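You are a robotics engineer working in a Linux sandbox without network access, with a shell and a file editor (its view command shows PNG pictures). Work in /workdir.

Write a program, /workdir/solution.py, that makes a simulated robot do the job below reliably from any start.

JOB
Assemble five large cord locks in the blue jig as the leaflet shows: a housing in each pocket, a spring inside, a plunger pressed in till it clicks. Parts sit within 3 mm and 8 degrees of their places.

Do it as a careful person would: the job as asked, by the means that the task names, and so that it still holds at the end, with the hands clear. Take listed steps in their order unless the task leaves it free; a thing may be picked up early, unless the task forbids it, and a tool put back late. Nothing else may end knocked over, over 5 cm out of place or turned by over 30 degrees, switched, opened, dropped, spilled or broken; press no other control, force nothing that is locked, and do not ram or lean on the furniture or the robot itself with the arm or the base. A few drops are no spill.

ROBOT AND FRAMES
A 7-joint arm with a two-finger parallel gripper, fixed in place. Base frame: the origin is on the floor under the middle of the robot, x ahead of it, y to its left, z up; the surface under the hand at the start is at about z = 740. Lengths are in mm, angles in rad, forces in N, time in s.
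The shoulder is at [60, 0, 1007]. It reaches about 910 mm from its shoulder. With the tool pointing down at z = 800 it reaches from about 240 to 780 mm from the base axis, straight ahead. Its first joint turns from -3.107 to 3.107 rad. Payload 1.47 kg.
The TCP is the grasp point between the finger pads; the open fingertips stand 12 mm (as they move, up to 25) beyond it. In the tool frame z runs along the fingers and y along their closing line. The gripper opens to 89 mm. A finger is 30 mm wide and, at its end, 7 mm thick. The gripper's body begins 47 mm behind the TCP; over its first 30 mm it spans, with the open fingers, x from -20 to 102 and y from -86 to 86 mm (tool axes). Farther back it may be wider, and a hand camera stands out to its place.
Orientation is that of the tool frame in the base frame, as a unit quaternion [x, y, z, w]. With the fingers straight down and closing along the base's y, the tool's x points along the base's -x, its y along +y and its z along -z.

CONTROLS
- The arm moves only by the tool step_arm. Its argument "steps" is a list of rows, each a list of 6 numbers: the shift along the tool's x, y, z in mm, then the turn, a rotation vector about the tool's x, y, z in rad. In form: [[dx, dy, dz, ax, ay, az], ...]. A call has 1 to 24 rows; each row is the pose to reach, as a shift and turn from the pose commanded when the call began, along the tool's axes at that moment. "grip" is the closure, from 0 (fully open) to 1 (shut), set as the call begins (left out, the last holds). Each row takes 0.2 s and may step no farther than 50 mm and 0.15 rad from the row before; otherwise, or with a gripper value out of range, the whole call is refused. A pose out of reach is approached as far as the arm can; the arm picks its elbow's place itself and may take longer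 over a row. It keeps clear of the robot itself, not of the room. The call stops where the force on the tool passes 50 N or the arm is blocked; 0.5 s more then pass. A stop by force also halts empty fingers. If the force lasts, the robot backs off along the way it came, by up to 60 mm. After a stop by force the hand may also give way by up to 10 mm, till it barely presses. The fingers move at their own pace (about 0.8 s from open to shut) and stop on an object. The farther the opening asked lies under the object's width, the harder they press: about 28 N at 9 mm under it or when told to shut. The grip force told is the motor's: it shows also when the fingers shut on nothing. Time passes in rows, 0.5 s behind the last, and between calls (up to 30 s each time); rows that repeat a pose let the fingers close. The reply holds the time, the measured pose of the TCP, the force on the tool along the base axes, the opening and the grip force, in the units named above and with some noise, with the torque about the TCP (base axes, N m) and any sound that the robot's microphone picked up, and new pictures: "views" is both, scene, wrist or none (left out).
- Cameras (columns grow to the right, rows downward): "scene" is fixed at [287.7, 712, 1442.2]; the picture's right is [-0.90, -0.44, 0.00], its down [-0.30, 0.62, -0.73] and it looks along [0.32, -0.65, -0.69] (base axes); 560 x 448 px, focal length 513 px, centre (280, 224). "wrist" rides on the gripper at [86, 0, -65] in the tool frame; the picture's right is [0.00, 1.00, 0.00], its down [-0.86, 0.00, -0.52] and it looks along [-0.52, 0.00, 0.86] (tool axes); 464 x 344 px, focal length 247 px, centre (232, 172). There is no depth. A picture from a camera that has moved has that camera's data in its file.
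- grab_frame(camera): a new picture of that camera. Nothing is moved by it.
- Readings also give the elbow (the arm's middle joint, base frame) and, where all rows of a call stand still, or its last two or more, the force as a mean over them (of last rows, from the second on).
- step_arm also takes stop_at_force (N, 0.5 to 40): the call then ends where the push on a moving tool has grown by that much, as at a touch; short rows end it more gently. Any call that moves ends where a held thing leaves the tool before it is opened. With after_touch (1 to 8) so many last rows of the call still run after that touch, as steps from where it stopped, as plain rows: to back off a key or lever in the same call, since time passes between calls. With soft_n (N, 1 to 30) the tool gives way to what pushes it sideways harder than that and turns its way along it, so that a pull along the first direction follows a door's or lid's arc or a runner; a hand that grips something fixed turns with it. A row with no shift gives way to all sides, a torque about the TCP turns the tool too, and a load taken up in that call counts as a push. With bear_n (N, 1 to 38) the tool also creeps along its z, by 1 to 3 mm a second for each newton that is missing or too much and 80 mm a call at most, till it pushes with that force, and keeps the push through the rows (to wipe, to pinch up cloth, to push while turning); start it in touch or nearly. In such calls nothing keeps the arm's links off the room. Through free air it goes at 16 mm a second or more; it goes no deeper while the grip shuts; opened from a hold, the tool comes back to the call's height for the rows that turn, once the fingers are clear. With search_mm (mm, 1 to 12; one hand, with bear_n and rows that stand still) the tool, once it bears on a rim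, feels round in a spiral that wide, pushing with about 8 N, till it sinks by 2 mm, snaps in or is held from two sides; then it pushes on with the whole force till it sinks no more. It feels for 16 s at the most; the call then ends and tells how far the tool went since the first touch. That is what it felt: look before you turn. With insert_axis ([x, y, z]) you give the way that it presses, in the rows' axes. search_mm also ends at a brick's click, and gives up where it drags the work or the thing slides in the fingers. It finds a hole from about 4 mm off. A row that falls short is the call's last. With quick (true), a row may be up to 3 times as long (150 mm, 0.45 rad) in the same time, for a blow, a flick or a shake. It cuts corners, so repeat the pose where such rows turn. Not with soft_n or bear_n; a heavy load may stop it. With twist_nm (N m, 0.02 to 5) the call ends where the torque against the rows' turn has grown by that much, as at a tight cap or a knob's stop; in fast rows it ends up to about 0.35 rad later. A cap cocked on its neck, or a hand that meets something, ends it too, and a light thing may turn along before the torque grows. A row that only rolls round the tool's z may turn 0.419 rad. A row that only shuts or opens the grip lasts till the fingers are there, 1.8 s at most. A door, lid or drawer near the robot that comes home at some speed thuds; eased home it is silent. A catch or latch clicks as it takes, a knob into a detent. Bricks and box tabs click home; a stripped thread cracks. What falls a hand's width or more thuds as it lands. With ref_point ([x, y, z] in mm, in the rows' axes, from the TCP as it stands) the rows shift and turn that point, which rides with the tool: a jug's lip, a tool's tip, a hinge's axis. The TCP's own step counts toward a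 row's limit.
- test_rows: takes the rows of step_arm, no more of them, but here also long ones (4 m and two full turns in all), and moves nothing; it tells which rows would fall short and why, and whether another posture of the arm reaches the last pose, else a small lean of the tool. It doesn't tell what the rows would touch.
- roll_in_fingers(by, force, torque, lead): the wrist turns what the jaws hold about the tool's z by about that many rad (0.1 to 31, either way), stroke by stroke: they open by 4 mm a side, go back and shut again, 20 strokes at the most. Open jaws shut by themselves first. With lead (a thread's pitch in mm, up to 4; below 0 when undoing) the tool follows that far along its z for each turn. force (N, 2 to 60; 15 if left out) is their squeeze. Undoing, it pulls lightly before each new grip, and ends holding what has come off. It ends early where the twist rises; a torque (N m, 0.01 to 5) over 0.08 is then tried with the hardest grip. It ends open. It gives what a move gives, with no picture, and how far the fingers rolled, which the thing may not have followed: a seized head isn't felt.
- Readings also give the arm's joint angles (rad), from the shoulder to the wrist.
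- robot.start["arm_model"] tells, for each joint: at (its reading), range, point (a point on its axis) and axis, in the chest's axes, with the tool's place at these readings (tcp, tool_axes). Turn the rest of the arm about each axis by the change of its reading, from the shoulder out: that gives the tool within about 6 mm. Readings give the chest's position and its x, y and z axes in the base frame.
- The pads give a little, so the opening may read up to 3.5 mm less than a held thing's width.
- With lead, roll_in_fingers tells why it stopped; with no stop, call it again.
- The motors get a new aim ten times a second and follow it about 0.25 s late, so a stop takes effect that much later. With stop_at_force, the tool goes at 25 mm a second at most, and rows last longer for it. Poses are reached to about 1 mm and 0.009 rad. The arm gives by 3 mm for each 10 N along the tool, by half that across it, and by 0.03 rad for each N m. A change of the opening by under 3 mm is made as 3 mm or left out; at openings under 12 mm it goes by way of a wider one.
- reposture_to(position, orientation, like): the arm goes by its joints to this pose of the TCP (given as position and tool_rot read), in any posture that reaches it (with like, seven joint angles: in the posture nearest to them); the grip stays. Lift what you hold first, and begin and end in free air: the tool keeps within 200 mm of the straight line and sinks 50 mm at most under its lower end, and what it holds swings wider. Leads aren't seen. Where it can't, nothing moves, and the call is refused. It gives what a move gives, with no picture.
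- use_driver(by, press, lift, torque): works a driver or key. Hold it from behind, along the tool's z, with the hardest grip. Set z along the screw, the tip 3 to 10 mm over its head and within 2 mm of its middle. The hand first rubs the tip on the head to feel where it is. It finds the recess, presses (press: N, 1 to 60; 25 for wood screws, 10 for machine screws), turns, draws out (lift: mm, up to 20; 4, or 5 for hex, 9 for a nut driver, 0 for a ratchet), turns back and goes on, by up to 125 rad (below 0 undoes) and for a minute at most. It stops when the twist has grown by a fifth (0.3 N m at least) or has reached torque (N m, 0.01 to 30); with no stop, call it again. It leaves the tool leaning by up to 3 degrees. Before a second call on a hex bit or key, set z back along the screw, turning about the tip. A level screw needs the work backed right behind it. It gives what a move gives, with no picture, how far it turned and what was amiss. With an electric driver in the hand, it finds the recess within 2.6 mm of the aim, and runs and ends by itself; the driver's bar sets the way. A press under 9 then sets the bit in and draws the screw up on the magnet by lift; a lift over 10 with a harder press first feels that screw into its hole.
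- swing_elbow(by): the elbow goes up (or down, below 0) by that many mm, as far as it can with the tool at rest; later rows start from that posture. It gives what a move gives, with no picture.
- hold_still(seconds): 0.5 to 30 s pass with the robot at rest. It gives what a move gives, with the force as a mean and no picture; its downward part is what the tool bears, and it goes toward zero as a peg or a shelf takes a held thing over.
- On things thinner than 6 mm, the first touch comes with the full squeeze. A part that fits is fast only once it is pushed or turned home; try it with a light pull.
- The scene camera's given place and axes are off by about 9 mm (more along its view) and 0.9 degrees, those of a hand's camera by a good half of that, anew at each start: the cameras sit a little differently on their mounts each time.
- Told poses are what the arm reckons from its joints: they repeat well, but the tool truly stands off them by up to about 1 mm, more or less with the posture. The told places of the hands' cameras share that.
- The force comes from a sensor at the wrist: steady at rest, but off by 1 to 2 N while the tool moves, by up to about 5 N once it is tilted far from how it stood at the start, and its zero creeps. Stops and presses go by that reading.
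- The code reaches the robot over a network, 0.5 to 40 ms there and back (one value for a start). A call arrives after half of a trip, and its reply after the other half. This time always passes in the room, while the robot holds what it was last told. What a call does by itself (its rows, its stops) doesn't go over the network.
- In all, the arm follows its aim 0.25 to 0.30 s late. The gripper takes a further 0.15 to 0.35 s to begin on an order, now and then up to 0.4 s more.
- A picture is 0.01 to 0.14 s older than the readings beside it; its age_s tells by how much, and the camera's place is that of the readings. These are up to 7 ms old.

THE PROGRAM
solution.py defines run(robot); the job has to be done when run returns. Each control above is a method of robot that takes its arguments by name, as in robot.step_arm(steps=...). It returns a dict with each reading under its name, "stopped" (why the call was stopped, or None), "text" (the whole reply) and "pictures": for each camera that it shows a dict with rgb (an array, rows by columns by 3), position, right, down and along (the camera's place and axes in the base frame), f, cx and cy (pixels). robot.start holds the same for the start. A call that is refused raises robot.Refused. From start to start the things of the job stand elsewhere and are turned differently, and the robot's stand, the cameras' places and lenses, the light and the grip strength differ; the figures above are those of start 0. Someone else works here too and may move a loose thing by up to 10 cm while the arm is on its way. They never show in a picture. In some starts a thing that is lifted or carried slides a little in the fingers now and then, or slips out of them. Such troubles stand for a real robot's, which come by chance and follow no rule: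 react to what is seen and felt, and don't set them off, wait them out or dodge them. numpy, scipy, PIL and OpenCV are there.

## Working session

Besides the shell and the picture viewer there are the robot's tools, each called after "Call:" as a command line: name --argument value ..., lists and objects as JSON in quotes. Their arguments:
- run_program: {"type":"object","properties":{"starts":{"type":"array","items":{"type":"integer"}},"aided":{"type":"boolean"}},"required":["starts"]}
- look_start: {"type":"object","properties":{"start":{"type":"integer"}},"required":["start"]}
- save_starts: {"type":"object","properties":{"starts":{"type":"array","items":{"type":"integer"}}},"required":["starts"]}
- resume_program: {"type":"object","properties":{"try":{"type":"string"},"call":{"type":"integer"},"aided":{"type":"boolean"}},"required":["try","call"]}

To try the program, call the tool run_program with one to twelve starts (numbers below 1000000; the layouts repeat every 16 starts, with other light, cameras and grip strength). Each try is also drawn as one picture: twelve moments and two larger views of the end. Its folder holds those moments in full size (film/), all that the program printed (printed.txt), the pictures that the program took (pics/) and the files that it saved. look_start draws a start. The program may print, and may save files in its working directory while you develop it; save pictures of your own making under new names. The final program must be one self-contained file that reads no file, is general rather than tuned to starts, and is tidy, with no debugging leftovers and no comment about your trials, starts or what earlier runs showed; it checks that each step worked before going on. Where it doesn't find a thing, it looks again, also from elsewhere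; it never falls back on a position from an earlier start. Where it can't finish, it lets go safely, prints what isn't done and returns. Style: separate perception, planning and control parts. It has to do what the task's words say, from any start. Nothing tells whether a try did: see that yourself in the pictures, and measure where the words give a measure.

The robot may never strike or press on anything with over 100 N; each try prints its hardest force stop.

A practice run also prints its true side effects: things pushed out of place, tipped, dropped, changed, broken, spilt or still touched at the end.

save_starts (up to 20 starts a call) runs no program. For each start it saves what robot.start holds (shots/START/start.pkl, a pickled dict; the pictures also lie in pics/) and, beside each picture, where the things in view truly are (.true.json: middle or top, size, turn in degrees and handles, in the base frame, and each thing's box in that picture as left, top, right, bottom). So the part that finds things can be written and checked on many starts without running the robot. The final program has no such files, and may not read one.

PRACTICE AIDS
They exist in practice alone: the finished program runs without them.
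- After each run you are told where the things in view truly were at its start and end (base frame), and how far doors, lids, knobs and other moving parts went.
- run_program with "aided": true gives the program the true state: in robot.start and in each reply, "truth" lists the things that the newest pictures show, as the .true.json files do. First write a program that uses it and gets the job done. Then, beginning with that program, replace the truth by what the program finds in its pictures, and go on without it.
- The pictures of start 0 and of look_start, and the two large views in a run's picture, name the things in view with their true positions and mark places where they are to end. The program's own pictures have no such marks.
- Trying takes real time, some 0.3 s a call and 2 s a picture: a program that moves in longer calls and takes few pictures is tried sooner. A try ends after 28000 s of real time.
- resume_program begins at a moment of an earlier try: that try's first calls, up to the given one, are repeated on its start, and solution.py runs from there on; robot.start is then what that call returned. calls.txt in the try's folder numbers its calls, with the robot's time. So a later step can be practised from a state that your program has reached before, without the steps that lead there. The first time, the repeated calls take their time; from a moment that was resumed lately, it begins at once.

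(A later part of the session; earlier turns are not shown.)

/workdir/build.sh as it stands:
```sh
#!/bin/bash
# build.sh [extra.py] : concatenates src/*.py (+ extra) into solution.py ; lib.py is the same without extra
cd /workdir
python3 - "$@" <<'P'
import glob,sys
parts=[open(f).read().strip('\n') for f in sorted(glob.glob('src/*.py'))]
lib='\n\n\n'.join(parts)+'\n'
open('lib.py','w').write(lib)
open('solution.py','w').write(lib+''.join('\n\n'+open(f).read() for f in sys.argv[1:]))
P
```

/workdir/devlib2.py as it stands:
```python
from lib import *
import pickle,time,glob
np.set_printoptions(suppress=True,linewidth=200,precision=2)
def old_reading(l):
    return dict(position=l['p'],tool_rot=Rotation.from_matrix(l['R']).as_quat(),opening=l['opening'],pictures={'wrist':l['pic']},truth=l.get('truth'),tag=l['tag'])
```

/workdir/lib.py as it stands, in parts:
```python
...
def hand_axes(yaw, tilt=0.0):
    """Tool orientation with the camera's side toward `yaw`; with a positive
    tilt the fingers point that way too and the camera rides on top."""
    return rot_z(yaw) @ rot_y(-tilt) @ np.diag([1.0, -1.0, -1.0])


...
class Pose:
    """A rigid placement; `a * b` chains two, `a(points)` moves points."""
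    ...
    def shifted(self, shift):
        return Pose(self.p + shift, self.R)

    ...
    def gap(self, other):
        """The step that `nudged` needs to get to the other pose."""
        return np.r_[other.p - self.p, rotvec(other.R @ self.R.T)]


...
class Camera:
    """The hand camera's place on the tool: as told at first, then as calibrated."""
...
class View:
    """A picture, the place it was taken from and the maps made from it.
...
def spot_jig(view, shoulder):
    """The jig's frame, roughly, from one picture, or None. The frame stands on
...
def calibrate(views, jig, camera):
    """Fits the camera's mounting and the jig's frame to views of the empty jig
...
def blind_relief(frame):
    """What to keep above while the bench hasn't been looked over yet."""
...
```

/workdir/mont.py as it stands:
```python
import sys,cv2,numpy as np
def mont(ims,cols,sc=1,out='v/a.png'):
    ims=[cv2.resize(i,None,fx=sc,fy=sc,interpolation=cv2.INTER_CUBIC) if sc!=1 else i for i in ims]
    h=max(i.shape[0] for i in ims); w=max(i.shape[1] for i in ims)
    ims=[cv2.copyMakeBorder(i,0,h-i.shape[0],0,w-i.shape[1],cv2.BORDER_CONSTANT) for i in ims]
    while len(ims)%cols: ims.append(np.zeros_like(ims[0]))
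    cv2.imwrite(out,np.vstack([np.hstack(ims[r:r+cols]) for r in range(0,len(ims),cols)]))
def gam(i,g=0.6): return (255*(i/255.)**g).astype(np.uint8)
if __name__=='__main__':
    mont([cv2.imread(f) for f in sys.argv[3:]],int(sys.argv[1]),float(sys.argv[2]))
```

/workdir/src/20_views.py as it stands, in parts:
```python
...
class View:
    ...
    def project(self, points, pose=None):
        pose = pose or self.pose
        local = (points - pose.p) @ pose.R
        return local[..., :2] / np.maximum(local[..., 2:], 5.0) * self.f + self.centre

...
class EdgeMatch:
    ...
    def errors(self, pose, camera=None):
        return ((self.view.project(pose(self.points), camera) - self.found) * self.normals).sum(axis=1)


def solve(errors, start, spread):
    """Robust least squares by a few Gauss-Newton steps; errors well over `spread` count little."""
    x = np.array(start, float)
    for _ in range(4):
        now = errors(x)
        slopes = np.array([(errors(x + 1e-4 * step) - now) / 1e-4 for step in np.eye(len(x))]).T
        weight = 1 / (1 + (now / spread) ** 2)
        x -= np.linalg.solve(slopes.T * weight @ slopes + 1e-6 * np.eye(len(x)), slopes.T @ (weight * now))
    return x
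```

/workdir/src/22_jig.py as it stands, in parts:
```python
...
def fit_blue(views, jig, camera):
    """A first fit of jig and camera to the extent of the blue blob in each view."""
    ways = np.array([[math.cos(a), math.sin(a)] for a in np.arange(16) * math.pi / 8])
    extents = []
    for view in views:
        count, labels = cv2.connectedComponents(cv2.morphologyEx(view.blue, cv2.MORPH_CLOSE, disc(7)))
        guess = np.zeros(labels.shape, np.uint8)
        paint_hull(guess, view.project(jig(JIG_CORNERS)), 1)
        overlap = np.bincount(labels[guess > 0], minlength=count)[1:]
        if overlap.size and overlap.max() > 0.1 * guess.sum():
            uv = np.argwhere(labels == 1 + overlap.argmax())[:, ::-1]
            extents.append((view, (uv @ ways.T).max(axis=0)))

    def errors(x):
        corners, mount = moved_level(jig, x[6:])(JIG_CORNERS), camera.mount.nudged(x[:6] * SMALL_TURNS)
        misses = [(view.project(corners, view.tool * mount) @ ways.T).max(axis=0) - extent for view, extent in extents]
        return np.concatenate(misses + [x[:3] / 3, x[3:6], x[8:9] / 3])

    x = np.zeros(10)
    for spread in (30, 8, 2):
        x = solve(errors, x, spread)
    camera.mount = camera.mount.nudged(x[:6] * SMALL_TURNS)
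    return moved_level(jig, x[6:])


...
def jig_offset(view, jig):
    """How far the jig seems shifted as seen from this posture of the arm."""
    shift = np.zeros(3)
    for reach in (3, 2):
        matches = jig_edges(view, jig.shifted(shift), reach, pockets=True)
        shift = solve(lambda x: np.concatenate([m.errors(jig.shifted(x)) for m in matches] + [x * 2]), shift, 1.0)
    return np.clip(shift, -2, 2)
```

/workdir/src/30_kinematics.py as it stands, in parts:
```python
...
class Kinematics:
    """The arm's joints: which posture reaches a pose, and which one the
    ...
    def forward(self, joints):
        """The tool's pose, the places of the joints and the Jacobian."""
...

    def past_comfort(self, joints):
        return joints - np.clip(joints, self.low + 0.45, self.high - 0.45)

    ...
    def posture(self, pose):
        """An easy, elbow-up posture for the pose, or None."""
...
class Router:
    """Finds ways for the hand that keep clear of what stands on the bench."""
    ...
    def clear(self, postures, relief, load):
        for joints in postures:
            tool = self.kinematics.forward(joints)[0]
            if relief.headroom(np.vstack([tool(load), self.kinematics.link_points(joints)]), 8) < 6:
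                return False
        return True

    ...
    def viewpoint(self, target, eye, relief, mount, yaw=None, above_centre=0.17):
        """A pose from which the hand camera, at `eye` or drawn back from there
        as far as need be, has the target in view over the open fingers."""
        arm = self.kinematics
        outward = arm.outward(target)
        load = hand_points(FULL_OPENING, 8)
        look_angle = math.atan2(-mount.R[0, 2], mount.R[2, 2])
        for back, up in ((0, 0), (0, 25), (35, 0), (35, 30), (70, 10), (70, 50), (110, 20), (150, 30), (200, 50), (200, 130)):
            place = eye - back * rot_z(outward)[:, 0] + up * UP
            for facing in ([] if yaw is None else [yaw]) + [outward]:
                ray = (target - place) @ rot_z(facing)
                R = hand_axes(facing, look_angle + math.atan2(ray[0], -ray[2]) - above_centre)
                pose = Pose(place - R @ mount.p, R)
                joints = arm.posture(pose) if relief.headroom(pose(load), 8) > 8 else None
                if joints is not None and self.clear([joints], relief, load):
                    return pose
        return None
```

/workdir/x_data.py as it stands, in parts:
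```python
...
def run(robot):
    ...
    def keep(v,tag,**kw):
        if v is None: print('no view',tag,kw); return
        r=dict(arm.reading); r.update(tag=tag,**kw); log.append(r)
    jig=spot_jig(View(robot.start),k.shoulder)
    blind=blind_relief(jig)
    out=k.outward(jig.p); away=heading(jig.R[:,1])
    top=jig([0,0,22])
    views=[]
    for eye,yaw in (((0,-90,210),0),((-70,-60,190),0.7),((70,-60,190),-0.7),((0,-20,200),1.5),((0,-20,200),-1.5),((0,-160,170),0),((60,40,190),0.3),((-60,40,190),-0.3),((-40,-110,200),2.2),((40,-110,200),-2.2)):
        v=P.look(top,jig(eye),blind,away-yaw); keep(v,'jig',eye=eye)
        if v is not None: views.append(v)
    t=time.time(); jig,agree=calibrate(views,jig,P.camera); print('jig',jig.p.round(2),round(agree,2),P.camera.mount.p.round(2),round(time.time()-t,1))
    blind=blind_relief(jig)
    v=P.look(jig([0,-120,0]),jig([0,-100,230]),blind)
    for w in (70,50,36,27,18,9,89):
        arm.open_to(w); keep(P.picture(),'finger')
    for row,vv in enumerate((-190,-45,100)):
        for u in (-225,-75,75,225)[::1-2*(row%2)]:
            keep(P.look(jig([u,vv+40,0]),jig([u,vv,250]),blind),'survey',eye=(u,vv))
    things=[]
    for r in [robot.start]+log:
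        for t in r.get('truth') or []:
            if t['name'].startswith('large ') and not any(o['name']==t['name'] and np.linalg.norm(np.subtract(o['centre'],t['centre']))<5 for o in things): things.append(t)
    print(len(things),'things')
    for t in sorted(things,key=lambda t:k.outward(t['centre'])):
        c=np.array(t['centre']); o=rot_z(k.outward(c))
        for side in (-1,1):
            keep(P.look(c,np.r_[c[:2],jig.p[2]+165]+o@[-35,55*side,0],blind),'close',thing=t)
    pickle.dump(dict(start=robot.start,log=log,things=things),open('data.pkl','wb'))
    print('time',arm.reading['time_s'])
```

```bash
cd /workdir && cat > t1.py <<'E'
from devlib2 import *
D=pickle.load(open('runs/009_start0/data.pkl','rb')); s=D['start']; L=D['log']
k=Kinematics(s); R=Router(k); cam=Camera(s)
jig=calibrate([View(l,cam) for l in L if l['tag']=='jig'],spot_jig(View(s),k.shoulder),cam)[0]
blind=blind_relief(jig)
for l in L: 
    if l['tag']!='finger': print(l['tag'],np.array(l['position']),np.array(l['joint angles']),round(l['time_s']),l['pictures']['wrist']['age_s'])
E
python3 t1.py; grep -n -i -E "refus|stop" runs/009_start0/calls.txt | head; sed -n 1,12p runs/009_start0/calls.txt | cut -c1-200
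```

```text
jig [540.1 169.9 842.6] [ 1.2   0.38 -0.61  2.58  0.61 -0.5   0.06] 6 0.023
jig [577.2 243.1 822.5] [ 0.85  0.53 -0.18  1.94 -1.11  0.89  2.24] 15 0.031
jig [574.7  95.5 822.1] [-1.02  0.71  0.93  2.51 -0.52 -0.38 -0.53] 24 0.04
jig [617.9 223.3 847.9] [ 0.58  0.69 -0.11  1.41 -0.29  1.22  2.12] 33 0.039
jig [614.9 112.6 847.6] [-0.04  0.43  0.14  1.87  0.43  0.83 -1.7 ] 41 0.051
jig [502.3 170.1 829.2] [ 1.43  0.75 -0.7   2.71  0.56 -0.96  0.53] 48 0.045
jig [602.  134.1 860.3] [ 0.26  0.38 -0.01  1.88 -0.03  0.84  0.57] 54 0.044
jig [601.3 205.3 860.7] [ 0.26  0.44  0.12  1.78 -0.07  0.87  0.11] 56 0.045
jig [574.1 265.7 859.4] [ 0.73  0.63 -0.3   1.47  0.09  1.24  2.64] 62 0.035
jig [571.   68.9 859.3] [ 0.01  0.35  0.07  1.9   0.16  1.   -2.22] 69 0.025
survey [414.9 373.7 890.1] [ 0.35  0.04  0.44  2.46 -0.21  0.15  0.23] 92 0.029
survey [410.7 233.4 889.6] [ 0.39 -0.27  0.24  2.8   0.14  0.09 -0.03] 94 0.047
survey [407.3  96.3 888.6] [ 0.2  -0.52  0.12  3.01  0.13  0.11 -0.04] 97 0.022
survey [407.7 -39.6 888.4] [-0.13 -0.58  0.04  3.05  0.08  0.13 -0.06] 99 0.033
survey [552.8 -40.8 888.1] [-0.14 -0.02  0.07  2.57  0.04  0.05 -0.04] 102 0.041
survey [552.7  98.7 888.5] [-0.02  0.    0.21  2.54 -0.07  0.06  0.08] 104 0.033
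survey [554.2 238.3 889. ] [ 0.15  0.14  0.27  2.36 -0.28  0.12  0.26] 106 0.041
survey [557.2 379.8 889.6] [ 0.35  0.36  0.29  2.03 -0.38  0.27  0.33] 108 0.039
survey [700.2 383.8 889.2] [ 0.35  0.73  0.25  1.45 -0.34  0.47  0.24] 111 0.03
survey [698.3 241.4 888.2] [ 0.17  0.52  0.21  1.81 -0.3   0.3   0.24] 115 0.034
survey [697.4 100.4 888.1] [-0.01  0.4   0.16  1.98 -0.24  0.22  0.19] 118 0.039
survey [697.6 -41.1 888.1] [-0.2   0.38  0.13  2.01 -0.16  0.21  0.11] 122 0.043
close [490.1 -66.6 926.2] [-0.53 -0.01  0.17  2.96 -0.38 -0.9   0.08] 126 0.025
close [639.6  39.6 827.2] [ 0.42  0.4  -0.24  2.24  0.66 -0.07 -0.41] 129 0.035
close [398.   48.1 826.7] [ 0.21 -0.23 -0.26  2.8  -2.2   0.04  2.15] 135 0.048
close [631.9 -29.6 827. ] [-0.3   0.37  0.21  2.32 -0.16 -0.12 -0.01] 140 0.025
close [627.4  79.8 826.7] [ 0.37  0.37 -0.23  2.32 -0.02 -0.12  0.16] 144 0.044
close [483.   -9.3 827.2] [-0.27  0.03  0.03  2.8  -0.67 -0.29  0.36] 146 0.021
close [471.  100.  826.8] [ 0.14  0.04  0.33  2.79  0.75 -0.3  -0.42] 149 0.026
close [688.6  38.1 827.4] [ 0.11  0.49  0.01  2.06  0.53  0.02 -0.56] 151 0.043
close [672.  147.  827.1] [ 0.55  0.51 -0.26  2.06  0.48  0.02 -0.26] 153 0.045
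close [428.1   6.  826.2] [-0.75 -0.11  0.47  2.97 -0.82 -0.39  0.42] 156 0.024
close [410.3 115.1 826.9] [ 0.52 -0.1   0.09  2.98  0.73 -0.35 -0.31] 164 0.028
close [626.9  60.1 826.9] [-0.17  0.36  0.22  2.32 -0.27 -0.09  0.09] 166 0.022
close [605.3 168.4 827.6] [ 0.5   0.35 -0.22  2.32 -0.17 -0.09  0.29] 168 0.043
close [474.9  74.  827.2] [ 0.02  0.03 -0.07  2.8  -0.71 -0.3   0.39] 171 0.027
close [441.8 179.2 827.1] [ 0.4   0.03  0.26  2.8   0.7  -0.3  -0.38] 173 0.019
close [711.6 170.8 826.9] [ 0.38  0.6  -0.09  1.87  0.56  0.11 -0.55] 176 0.03
close [675.3 275.  826.5] [ 0.73  0.63 -0.28  1.87  0.49  0.1  -0.26] 180 0.048
close [462.1 233.9 826.7] [ 0.9   0.13 -0.21  2.66  0.6  -0.24 -0.33] 183 0.04
close [551.9 225.5 826.3] [ 0.13  0.3   0.28  2.44  0.01 -0.17 -0.16] 185 0.032
close [496.6 320.5 827.1] [ 0.95  0.3  -0.24  2.43  0.29 -0.16 -0.09] 189 0.024
close [604.8 289.  827. ] [ 0.37  0.46  0.13  2.14  0.14 -0.03 -0.24] 191 0.036
close [545.  382.  827.5] [ 0.88  0.47 -0.19  2.14  0.15 -0.02  0.01] 193 0.034
close [454.4 209.1 826.6] [-0.09  0.09  0.44  2.75 -0.41 -0.28  0.16] 195 0.035
close [391.5 299.3 826.6] [ 0.66  0.1   0.3   2.7   0.8  -0.3  -0.5 ] 197 0.04
close [547.1 295.1 827.2] [ 0.43  0.35  0.19  2.3   0.5  -0.09 -0.56] 200 0.038
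close [481.5 383.4 826.9] [ 1.07  0.37 -0.24  2.29  0.52 -0.08 -0.3 ] 203 0.046
1 4.9 s reposture_to
2 5.6 s step_arm
3 6.4 s step_arm
4 8.2 s step_arm
5 12.6 s reposture_to
6 13.8 s step_arm
7 14.6 s step_arm
8 17.3 s step_arm
9 21.1 s reposture_to
10 22.9 s step_arm
11 23.7 s step_arm
12 26.4 s step_arm
```

```bash
cd /workdir && cat > t1.py <<'E'
from devlib2 import *
from mont import *
import sys
D=pickle.load(open(sys.argv[1]+'/data.pkl','rb')); s=D['start']; L=D['log']
mont([l['pictures']['wrist']['rgb'][:,:,::-1] for l in L if l['tag']==sys.argv[2]][:12],4)
E
python3 t1.py runs/009_start9 survey
```

```text
(no output)
```

View /workdir/v/a.png

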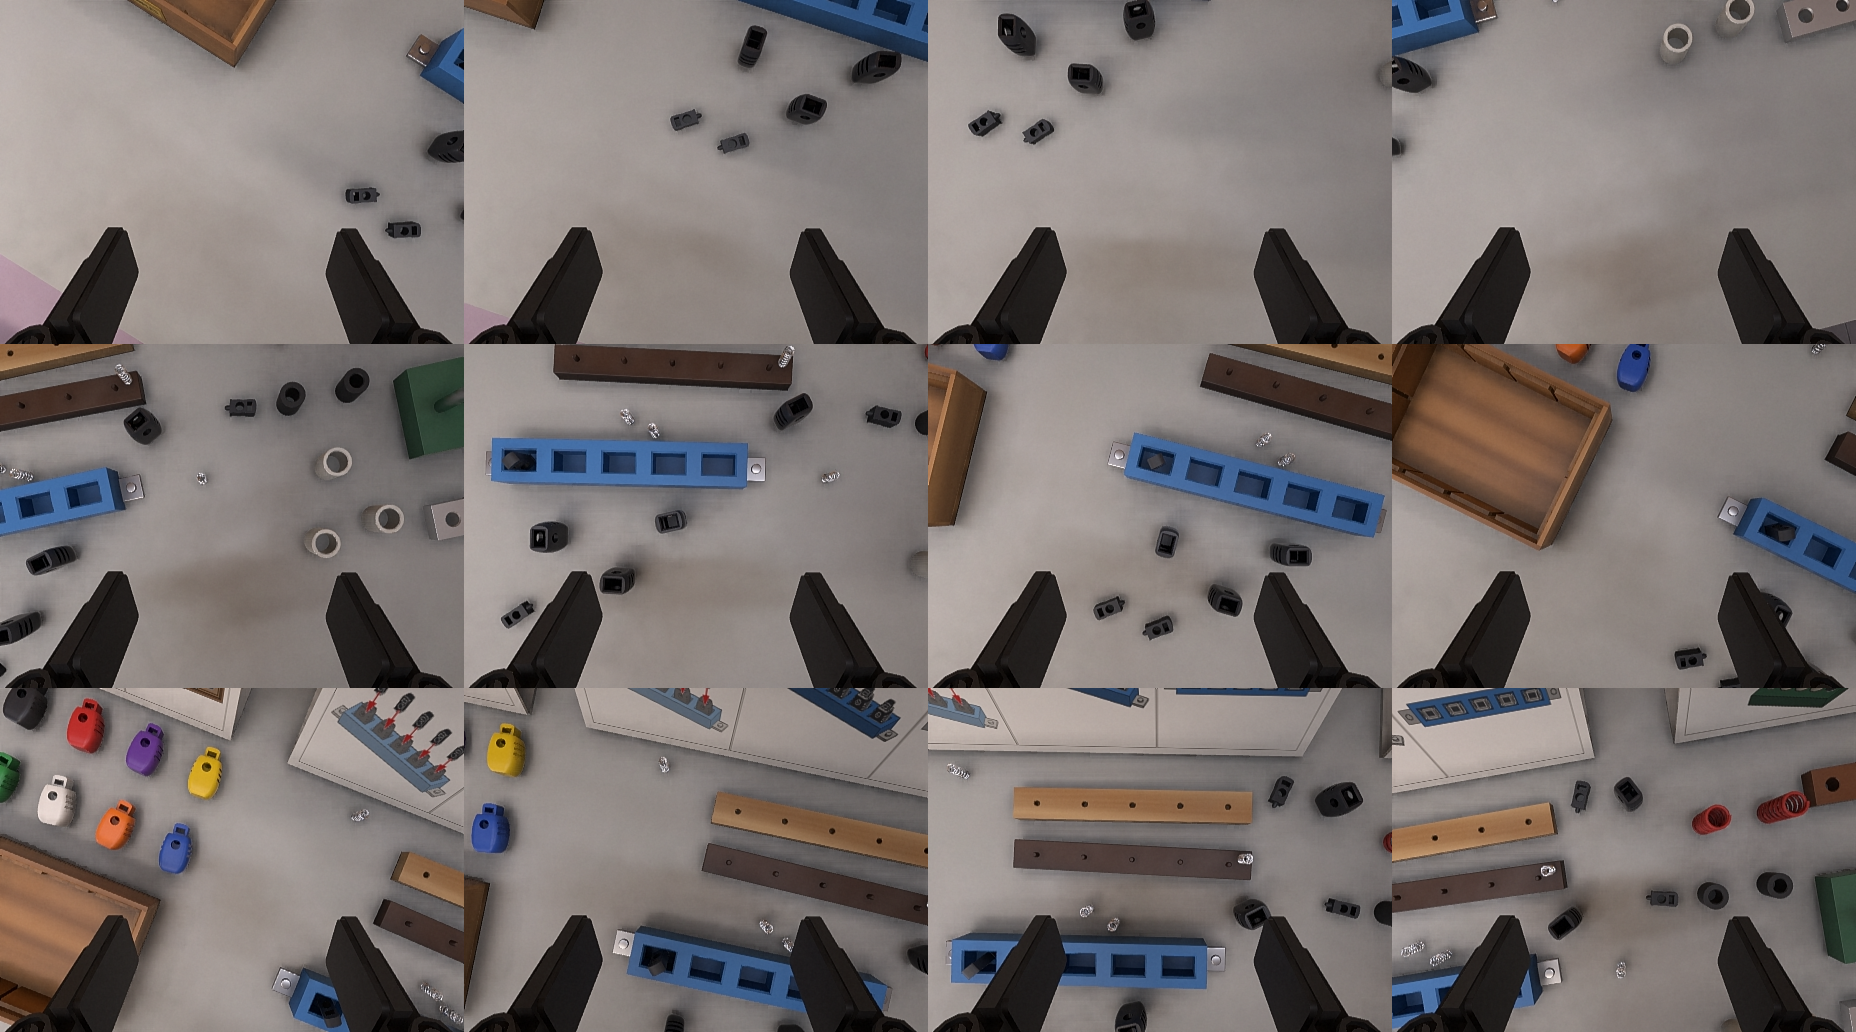

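```bash
cd /workdir && cat > t2.py <<'E'
from devlib2 import *
s=pickle.load(open('shots/0/start.pkl','rb')); k=Kinematics(s)
print('z=827 / 790; rows r, cols tilt')
for z in (827,790):
  for r in (280,350,400,450,500,560,640,720,780,820):
    o=[]
    for tilt in (-40,-20,0,15,30,40,50,60):
        q=k.posture(Pose([60+r,0,z],hand_axes(0,math.radians(tilt))))
        o.append('   --      ' if q is None else '%3.0f(%5.2f) '%(np.linalg.svd(k.forward(q)[2])[1][-1],q[5]))
    print(r,''.join(o))
E
python3 t2.py
```

```text
z=827 / 790; rows r, cols tilt
280 130( 1.37) 132( 1.02) 114( 0.66)    --         --         --         --         --      
350 118( 1.46) 124( 1.06)  99( 0.63)  58( 0.26)    --         --         --         --      
400 106( 1.54) 117( 1.11)  98( 0.65)  48( 0.26)  14(-0.20)  44(-0.58)  68(-0.99)  75(-1.40) 
450  90( 1.65) 107( 1.18) 104( 0.69)  51( 0.29)   9(-0.17)  43(-0.51)  71(-0.88)  88(-1.25) 
500  66( 1.80)  96( 1.26) 111( 0.75)  61( 0.34)  20(-0.11)  42(-0.44)  70(-0.78)  90(-1.12) 
560    --       75( 1.40) 101( 0.84)  77( 0.41)  37(-0.04)  43(-0.35)  67(-0.67)  89(-0.98) 
640    --         --       79( 1.01) 101( 0.55)  60( 0.09)  51(-0.21)  64(-0.51)  83(-0.80) 
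720    --         --         --       75( 0.74)  85( 0.26)  66(-0.04)  64(-0.34)  75(-0.61) 
780    --         --         --       24( 1.03)  80( 0.43)  80( 0.11)  67(-0.19)  69(-0.46) 
820    --         --         --         --       48( 0.60)  78( 0.24)  70(-0.06)  64(-0.33) 
280 127( 1.27) 131( 0.89)  88( 0.49)    --         --         --         --         --      
350 116( 1.37) 123( 0.95)  80( 0.49)  27( 0.09)  35(-0.43)    --         --         --      
400 105( 1.46) 116( 1.02)  85( 0.53)  28( 0.12)  32(-0.37)  63(-0.76)  77(-1.16)  85(-1.52) 
450  90( 1.58) 107( 1.09)  95( 0.59)  40( 0.17)  31(-0.30)  61(-0.66)  82(-1.02)  95(-1.36) 
500  67( 1.73)  96( 1.18) 108( 0.65)  55( 0.23)  35(-0.23)  58(-0.56)  82(-0.89)  98(-1.21) 
560    --       76( 1.33) 102( 0.75)  74( 0.32)  45(-0.13)  57(-0.44)  78(-0.76)  97(-1.06) 
640    --         --       80( 0.93) 101( 0.47)  63( 0.02)  59(-0.29)  73(-0.58)  90(-0.86) 
720    --         --       21( 1.29)  77( 0.67)  85( 0.19)  68(-0.11)  69(-0.40)  80(-0.66) 
780    --         --         --       26( 0.96)  81( 0.37)  79( 0.05)  68(-0.23)  72(-0.50) 
820    --         --         --         --       47( 0.55)  78( 0.20)  70(-0.10)  65(-0.36) 
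```

```bash
cd /workdir && python3 - <<'E'
p='src/30_kinematics.py'; s=open(p).read()
s=s.replace('''    def past_comfort(self''','''    def nimble(self, joints):
        """False near postures from which the tool can't go every way."""
        return np.linalg.svd(self.forward(joints)[2], compute_uv=False)[-1] > 45

    def past_comfort(self''')
s=s.replace('''        for back, up in ((0, 0), (0, 25), (35, 0), (35, 30), (70, 10), (70, 50), (110, 20), (150, 30), (200, 50), (200, 130)):
''','''        for back, up in ((0, 0), (0, 25), (-35, 0), (35, 0), (-35, 35), (35, 30), (-80, 20), (70, 10), (70, 50),
                         (110, 20), (-80, 80), (150, 30), (200, 50), (200, 130)):
''')
s=s.replace("if joints is not None and self.clear([joints], relief, load):","if joints is not None and arm.nimble(joints) and self.clear([joints], relief, load):")
open(p,'w').write(s)
p='x_data.py'; s=open(p).read()
s=s.replace("(((0,-90,210),0),((-70,-60,190),0.7),((70,-60,190),-0.7),((0,-20,200),1.5),((0,-20,200),-1.5),((0,-160,170),0),((60,40,190),0.3),((-60,40,190),-0.3),((-40,-110,200),2.2),((40,-110,200),-2.2))",
 "(((0,-40,220),0),((0,-150,170),0),((-60,50,170),0),((-70,-30,180),0.8),((20,-40,190),1.6),((-20,-100,190),2.3),((20,-100,190),-2.3),((-20,-40,190),-1.6),((70,-30,180),-0.8),((60,50,170),0))")
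s=s.replace("jig([0,-100,230])","jig([0,-40,230])")
s=s.replace("for row,vv in enumerate((-190,-45,100)):","for row,vv in enumerate((-130,-5,120)):").replace("jig([u,vv+40,0]),jig([u,vv,250])","jig([u,vv-20,0]),jig([u,vv,250])")
s=s.replace("o@[-35,55*side,0]","o@[45,55*side,0]").replace("'close',thing=t)","'close',thing=t['centre'])")
open(p,'w').write(s)
E
./build.sh x_data.py
```

```text
(no output)
```

Call:
run_program --starts '[0,4,9,11]' --aided true

```text
start 0: the program ran to its end; ended at 165 s after 124 calls; force stops 0; side effects: none; picture: runs/010_start0/film.png
truly, at the start (base frame, mm): large housing middle [492.0, 71.0, 758.0], turned 52.0 degrees; large spring middle [754.0, 102.0, 749.0], turned 151.0 degrees; large housing middle [484.0, 295.0, 758.0], turned 137.0 degrees; large spring middle [638.0, 375.0, 749.0], turned 58.0 degrees; large housing middle [588.0, 309.0, 758.0], turned 100.0 degrees; large housing middle [703.0, 27.0, 758.0], turned -2.0 degrees; large spring middle [764.0, 246.0, 749.0], turned 167.0 degrees; large housing middle [470.0, -10.0, 758.0], turned 133.0 degrees; large spring middle [551.0, 52.0, 749.0], turned -86.0 degrees; large plunger middle [575.0, 383.0, 745.0], turned -145.0 degrees; large plunger middle [544.0, -53.0, 745.0], turned -98.0 degrees; large plunger middle [690.0, 128.0, 745.0], turned 165.0 degrees; large plunger middle [553.0, 212.0, 745.0], turned -154.0 degrees; large plunger middle [530.0, 148.0, 745.0], turned -91.0 degrees; press nest middle [560.0, -180.0, 753.0], turned -90.0 degrees; press nest middle [550.0, -120.0, 753.0], turned -90.0 degrees
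truly, at the end (base frame, mm): large housing middle [484.0, 295.0, 758.0], turned 137.0 degrees; large spring middle [638.0, 375.0, 749.0], turned 58.0 degrees; large housing middle [588.0, 309.0, 758.0], turned 100.0 degrees; large housing middle [470.0, -10.0, 758.0], turned 133.0 degrees; large plunger middle [575.0, 383.0, 745.0], turned -145.0 degrees; large plunger middle [553.0, 212.0, 745.0], turned -154.0 degrees; large plunger middle [530.0, 148.0, 745.0], turned -91.0 degrees; sample case middle [600.0, 555.0, 759.0], turned -90.0 degrees; blue sample lock middle [725.0, 459.0, 749.0], turned -83.0 degrees; orange sample lock middle [725.0, 521.0, 749.0], turned -95.0 degrees; white sample lock middle [725.0, 583.0, 749.0], turned -81.0 degrees; spring peg bar middle [730.0, 225.0, 749.0], turned -90.0 degrees; yellow sample lock middle [803.0, 459.0, 749.0], turned -87.0 degrees; purple sample lock middle [803.0, 521.0, 749.0], turned -93.0 degrees; red sample lock middle [803.0, 583.0, 749.0], turned -84.0 degrees; plunger holder middle [790.0, 135.0, 746.0], turned -90.0 degrees
jig [640.14 180.24 740.32] 0.9 [ 89.42   1.21 -65.56] 1.5
15 things
time 164.6

start 4: the program ran to its end; ended at 175 s after 124 calls; force stops 0; side effects: none; picture: runs/010_start4/film.png
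truly, at the start (base frame, mm): large housing middle [575.0, 372.0, 758.0], turned -19.0 degrees; large spring middle [540.0, 243.0, 749.0], turned -91.0 degrees; large housing middle [457.0, 230.0, 758.0], turned -34.0 degrees; large spring middle [757.0, 295.0, 749.0], turned 50.0 degrees; large housing middle [501.0, 138.0, 758.0], turned -114.0 degrees; large spring middle [775.0, 278.0, 744.0], turned 105.0 degrees; large housing middle [732.0, 127.0, 758.0], turned 0.0 degrees; large spring middle [538.0, 273.0, 749.0], turned -85.0 degrees; large housing middle [676.0, 142.0, 758.0], turned -38.0 degrees; large spring middle [593.0, 200.0, 749.0], turned 124.0 degrees; large plunger middle [505.0, 359.0, 745.0], turned 77.0 degrees; large plunger middle [504.0, 26.0, 745.0], turned 39.0 degrees; large plunger middle [588.0, 164.0, 745.0], turned -92.0 degrees; large plunger middle [826.0, 45.0, 745.0], turned 0.0 degrees; large plunger middle [804.0, 380.0, 745.0], turned -35.0 degrees; press nest middle [550.0, -70.0, 753.0], turned -90.0 degrees
truly, at the end (base frame, mm): large housing middle [575.0, 372.0, 758.0], turned -19.0 degrees; large spring middle [540.0, 243.0, 749.0], turned -91.0 degrees; large housing middle [457.0, 230.0, 758.0], turned -34.0 degrees; large spring middle [757.0, 295.0, 749.0], turned 50.0 degrees; large spring middle [775.0, 278.0, 744.0], turned 105.0 degrees; large spring middle [538.0, 273.0, 749.0], turned -85.0 degrees; large plunger middle [505.0, 359.0, 745.0], turned 77.0 degrees; large plunger middle [826.0, 45.0, 745.0], turned 0.0 degrees; large plunger middle [804.0, 380.0, 745.0], turned -35.0 degrees; sample case middle [600.0, 605.0, 759.0], turned -90.0 degrees; blue sample lock middle [725.0, 509.0,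 749.0], turned -83.0 degrees; spring peg bar middle [730.0, 275.0, 749.0], turned -90.0 degrees; orange sample lock middle [725.0, 571.0, 749.0], turned -95.0 degrees; yellow sample lock middle [803.0, 509.0, 749.0], turned -87.0 degrees; plunger holder middle [802.0, 216.0, 746.0], turned -88.0 degrees
jig [640.05 230.39 740.48] 0.89 [ 86.31   1.68 -66.74] 1.3
15 things
time 174.8

start 9: the program ran to its end; ended at 164 s after 124 calls; force stops 0; side effects: none; picture: runs/010_start9/film.png
truly, at the start (base frame, mm): large housing middle [507.0, -393.0, 758.0], turned 59.0 degrees; large spring middle [796.0, -434.0, 749.0], turned 17.0 degrees; large housing middle [575.0, -301.0, 758.0], turned 135.0 degrees; large spring middle [611.0, -431.0, 749.0], turned 136.0 degrees; large housing middle [502.0, -319.0, 758.0], turned 43.0 degrees; large spring middle [433.0, -533.0, 749.0], turned 50.0 degrees; large housing middle [503.0, -543.0, 758.0], turned -107.0 degrees; large spring middle [544.0, -574.0, 761.0], turned -6.0 degrees; large housing middle [524.0, -673.0, 758.0], turned -17.0 degrees; large spring middle [583.0, -440.0, 749.0], turned 87.0 degrees; large plunger middle [546.0, -218.0, 745.0], turned 171.0 degrees; large plunger middle [563.0, -647.0, 745.0], turned 22.0 degrees; large plunger middle [643.0, -330.0, 762.0], turned -96.0 degrees; large plunger middle [505.0, -248.0, 745.0], turned -10.0 degrees; large plunger middle [440.0, -612.0, 745.0], turned -58.0 degrees
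truly, at the end (base frame, mm): large housing middle [507.0, -393.0, 758.0], turned 59.0 degrees; large housing middle [575.0, -301.0, 758.0], turned 135.0 degrees; large spring middle [611.0, -431.0, 749.0], turned 136.0 degrees; large housing middle [502.0, -319.0, 758.0], turned 43.0 degrees; large spring middle [433.0, -533.0, 749.0], turned 50.0 degrees; large housing middle [503.0, -543.0, 758.0], turned -107.0 degrees; large spring middle [544.0, -574.0, 761.0], turned -6.0 degrees; large housing middle [524.0, -673.0, 758.0], turned -17.0 degrees; large spring middle [583.0, -440.0, 749.0], turned 87.0 degrees; large plunger middle [546.0, -218.0, 745.0], turned 171.0 degrees; large plunger middle [563.0, -647.0, 745.0], turned 22.0 degrees; large plunger middle [643.0, -330.0, 762.0], turned -96.0 degrees; large plunger middle [505.0, -248.0, 745.0], turned -10.0 degrees; large plunger middle [440.0, -612.0, 745.0], turned -58.0 degrees; sample case middle [816.0, -102.0, 759.0], turned -135.0 degrees; blue sample lock middle [837.0, -259.0, 749.0], turned -128.0 degrees
jig [ 581.39 -397.77  744.14] 0.2 [ 90.98  -7.12 -89.17] 1.0
15 things
no view close {'thing': [440.0, -612.0, 745.0]}
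no view close {'thing': [524.0, -673.0, 758.0]}
time 163.5

start 11: the program ran to its end; ended at 167 s after 123 calls; force stops 0; side effects: none; picture: runs/010_start11/film.png
truly, at the start (base frame, mm): large housing middle [729.0, -17.0, 758.0], turned 64.0 degrees; large spring middle [543.0, 92.0, 749.0], turned 106.0 degrees; large housing middle [593.0, -97.0, 758.0], turned 64.0 degrees; large spring middle [694.0, 172.0, 755.0], turned 115.0 degrees; large housing middle [498.0, 221.0, 758.0], turned -100.0 degrees; large spring middle [500.0, 41.0, 749.0], turned 40.0 degrees; large housing middle [622.0, 223.0, 758.0], turned 105.0 degrees; large spring middle [576.0, 131.0, 749.0], turned 128.0 degrees; large housing middle [691.0, -107.0, 758.0], turned -82.0 degrees; large spring middle [738.0, 68.0, 749.0], turned 100.0 degrees; large plunger middle [484.0, 73.0, 745.0], turned -92.0 degrees; large plunger middle [609.0, 168.0, 745.0], turned -30.0 degrees; large plunger middle [712.0, 258.0, 745.0], turned -161.0 degrees; large plunger middle [781.0, -113.0, 745.0], turned -96.0 degrees; large plunger middle [821.0, 237.0, 745.0], turned 179.0 degrees
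truly, at the end (base frame, mm): large housing middle [729.0, -17.0, 758.0], turned 64.0 degrees; large spring middle [543.0, 92.0, 749.0], turned 106.0 degrees; large housing middle [593.0, -97.0, 758.0], turned 64.0 degrees; large spring middle [694.0, 172.0, 755.0], turned 115.0 degrees; large housing middle [498.0, 221.0, 758.0], turned -100.0 degrees; large spring middle [500.0, 41.0, 749.0], turned 40.0 degrees; large housing middle [622.0, 223.0, 758.0], turned 105.0 degrees; large spring middle [576.0, 131.0, 749.0], turned 128.0 degrees; large housing middle [691.0, -107.0, 758.0], turned -82.0 degrees; large spring middle [738.0, 68.0, 749.0], turned 100.0 degrees; large plunger middle [484.0, 73.0, 745.0], turned -92.0 degrees; large plunger middle [609.0, 168.0, 745.0], turned -30.0 degrees; large plunger middle [712.0, 258.0, 745.0], turned -161.0 degrees; large plunger middle [781.0, -113.0, 745.0], turned -96.0 degrees; large plunger middle [821.0, 237.0, 745.0], turned 179.0 degrees; sample case middle [650.0, 455.0, 759.0], turned -90.0 degrees
jig [690.35  80.24 740.04] 0.89 [ 86.49   2.79 -60.97] 1.2
15 things
time 166.7
```

```bash
cd /workdir && python3 t1.py runs/010_start9 jig
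```

```text
(no output)
```

View /workdir/v/a.png

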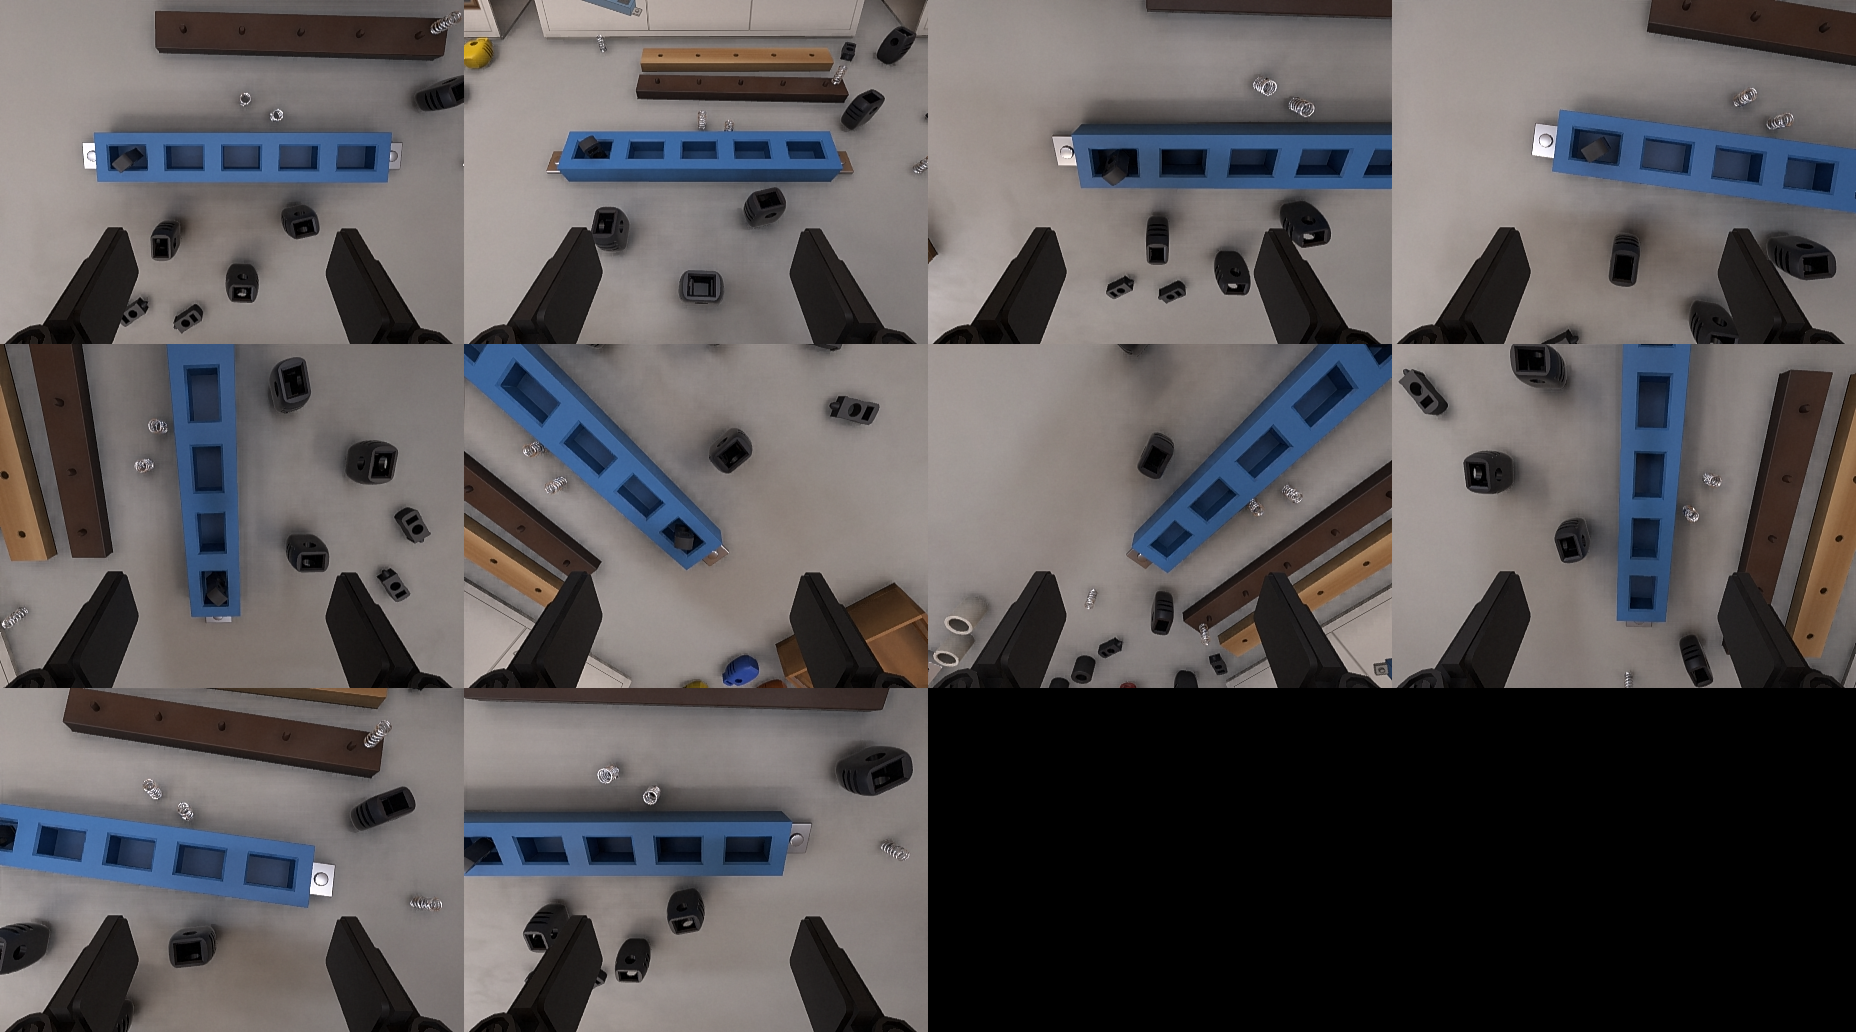

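```bash
cd /workdir && python3 - <<'E'
p='src/20_views.py'; s=open(p).read()
a=s.index('def solve(')
s=s[:a]+'''def solve(errors, start, spread, stiffness=1e-3):
    """Robust least squares by a few Gauss-Newton steps. Errors well over `spread`
    count little; each unknown times its `stiffness` counts as one more error."""
    x = np.array(start, float)
    pull = np.diag(np.broadcast_to(stiffness, x.shape) ** 2.0)
    for _ in range(4):
        now = errors(x)
        slopes = np.array([(errors(x + 1e-4 * step) - now) / 1e-4 for step in np.eye(len(x))]).T
        weight = 1 / (1 + (now / spread) ** 2)
        x -= np.linalg.solve(slopes.T * weight @ slopes + pull, slopes.T @ (weight * now) + pull @ x)
    return x
'''
open(p,'w').write(s)
p='src/22_jig.py'; s=open(p).read()
s=s.replace('''            extents.append((view, (uv @ ways.T).max(axis=0)))
''','''            tips = uv[(uv @ ways.T).argmax(axis=0)]
            whole = np.all((tips > 4) & (tips < np.array(view.size) - 5), axis=1)
            extents.append((view, ways[whole], (tips * ways).sum(axis=1)[whole]))
''')
s=s.replace('''        misses = [(view.project(corners, view.tool * mount) @ ways.T).max(axis=0) - extent for view, extent in extents]
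        return np.concatenate(misses + [x[:3] / 3, x[3:6], x[8:9] / 3])
''','''        return np.concatenate([(view.project(corners, view.tool * mount) @ way.T).max(axis=0) - extent
                               for view, way, extent in extents])
''')
s=s.replace("x = solve(errors, x, spread)","x = solve(errors, x, spread, [0.7, 0.7, 0.7, 3, 3, 3, 0.01, 0.01, 0.7, 0.01])")
s=s.replace("np.concatenate([m.errors(jig.shifted(x)) for m in matches] + [x * 2]), shift, 1.0)","np.concatenate([m.errors(jig.shifted(x)) for m in matches]), shift, 1.0, 2.0)")
open(p,'w').write(s)
E
./build.sh x_data.py; cat > t_jig.py <<'E'
from devlib2 import *
for f in sorted(glob.glob('runs/01*/data.pkl')):
    D=pickle.load(open(f,'rb')); s=D['start']; L=D['log']
    cam=Camera(s); k=Kinematics(s); m0=cam.mount
    V=[View(l,cam) for l in L if l['tag']=='jig']
    j0=spot_jig(View(s),k.shoulder)
    j1=fit_blue(V,j0,cam); m1=cam.mount; cam.mount=m0
    j,a=calibrate(V,j0,cam); print(f[5:16],j.p,round(a,2),'mount',cam.mount.p,np.degrees(m0.gap(cam.mount)[3:]),'blue err',j1.p-j.p,m1.p-cam.mount.p)
E
python3 t_jig.py
```

```text
010_start0/ [640.14 180.24 740.32] 0.9 mount [ 89.42   1.2  -65.56] [ 0.26 -0.74 -0.22] blue err [-0.17 -0.22 -0.08] [-1.46  0.09 -1.39]
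010_start11 [690.35  80.24 740.04] 0.89 mount [ 86.49   2.78 -60.98] [-0.51 -0.36 -0.31] blue err [ 0.09 -0.11 -0.25] [-0.86  1.   -0.95]
010_start4/ [640.05 230.38 740.48] 0.89 mount [ 86.31   1.67 -66.74] [ 0.24 -0.67 -0.08] blue err [ 0.26 -0.29 -0.65] [-1.31 -0.63 -0.69]
010_start9/ [ 579.71 -396.11  740.51] 0.9 mount [ 90.52   1.54 -65.94] [ 0.66 -0.35  0.32] blue err [ 0.02 -0.18 -0.48] [-0.77 -1.38 -0.76]
```

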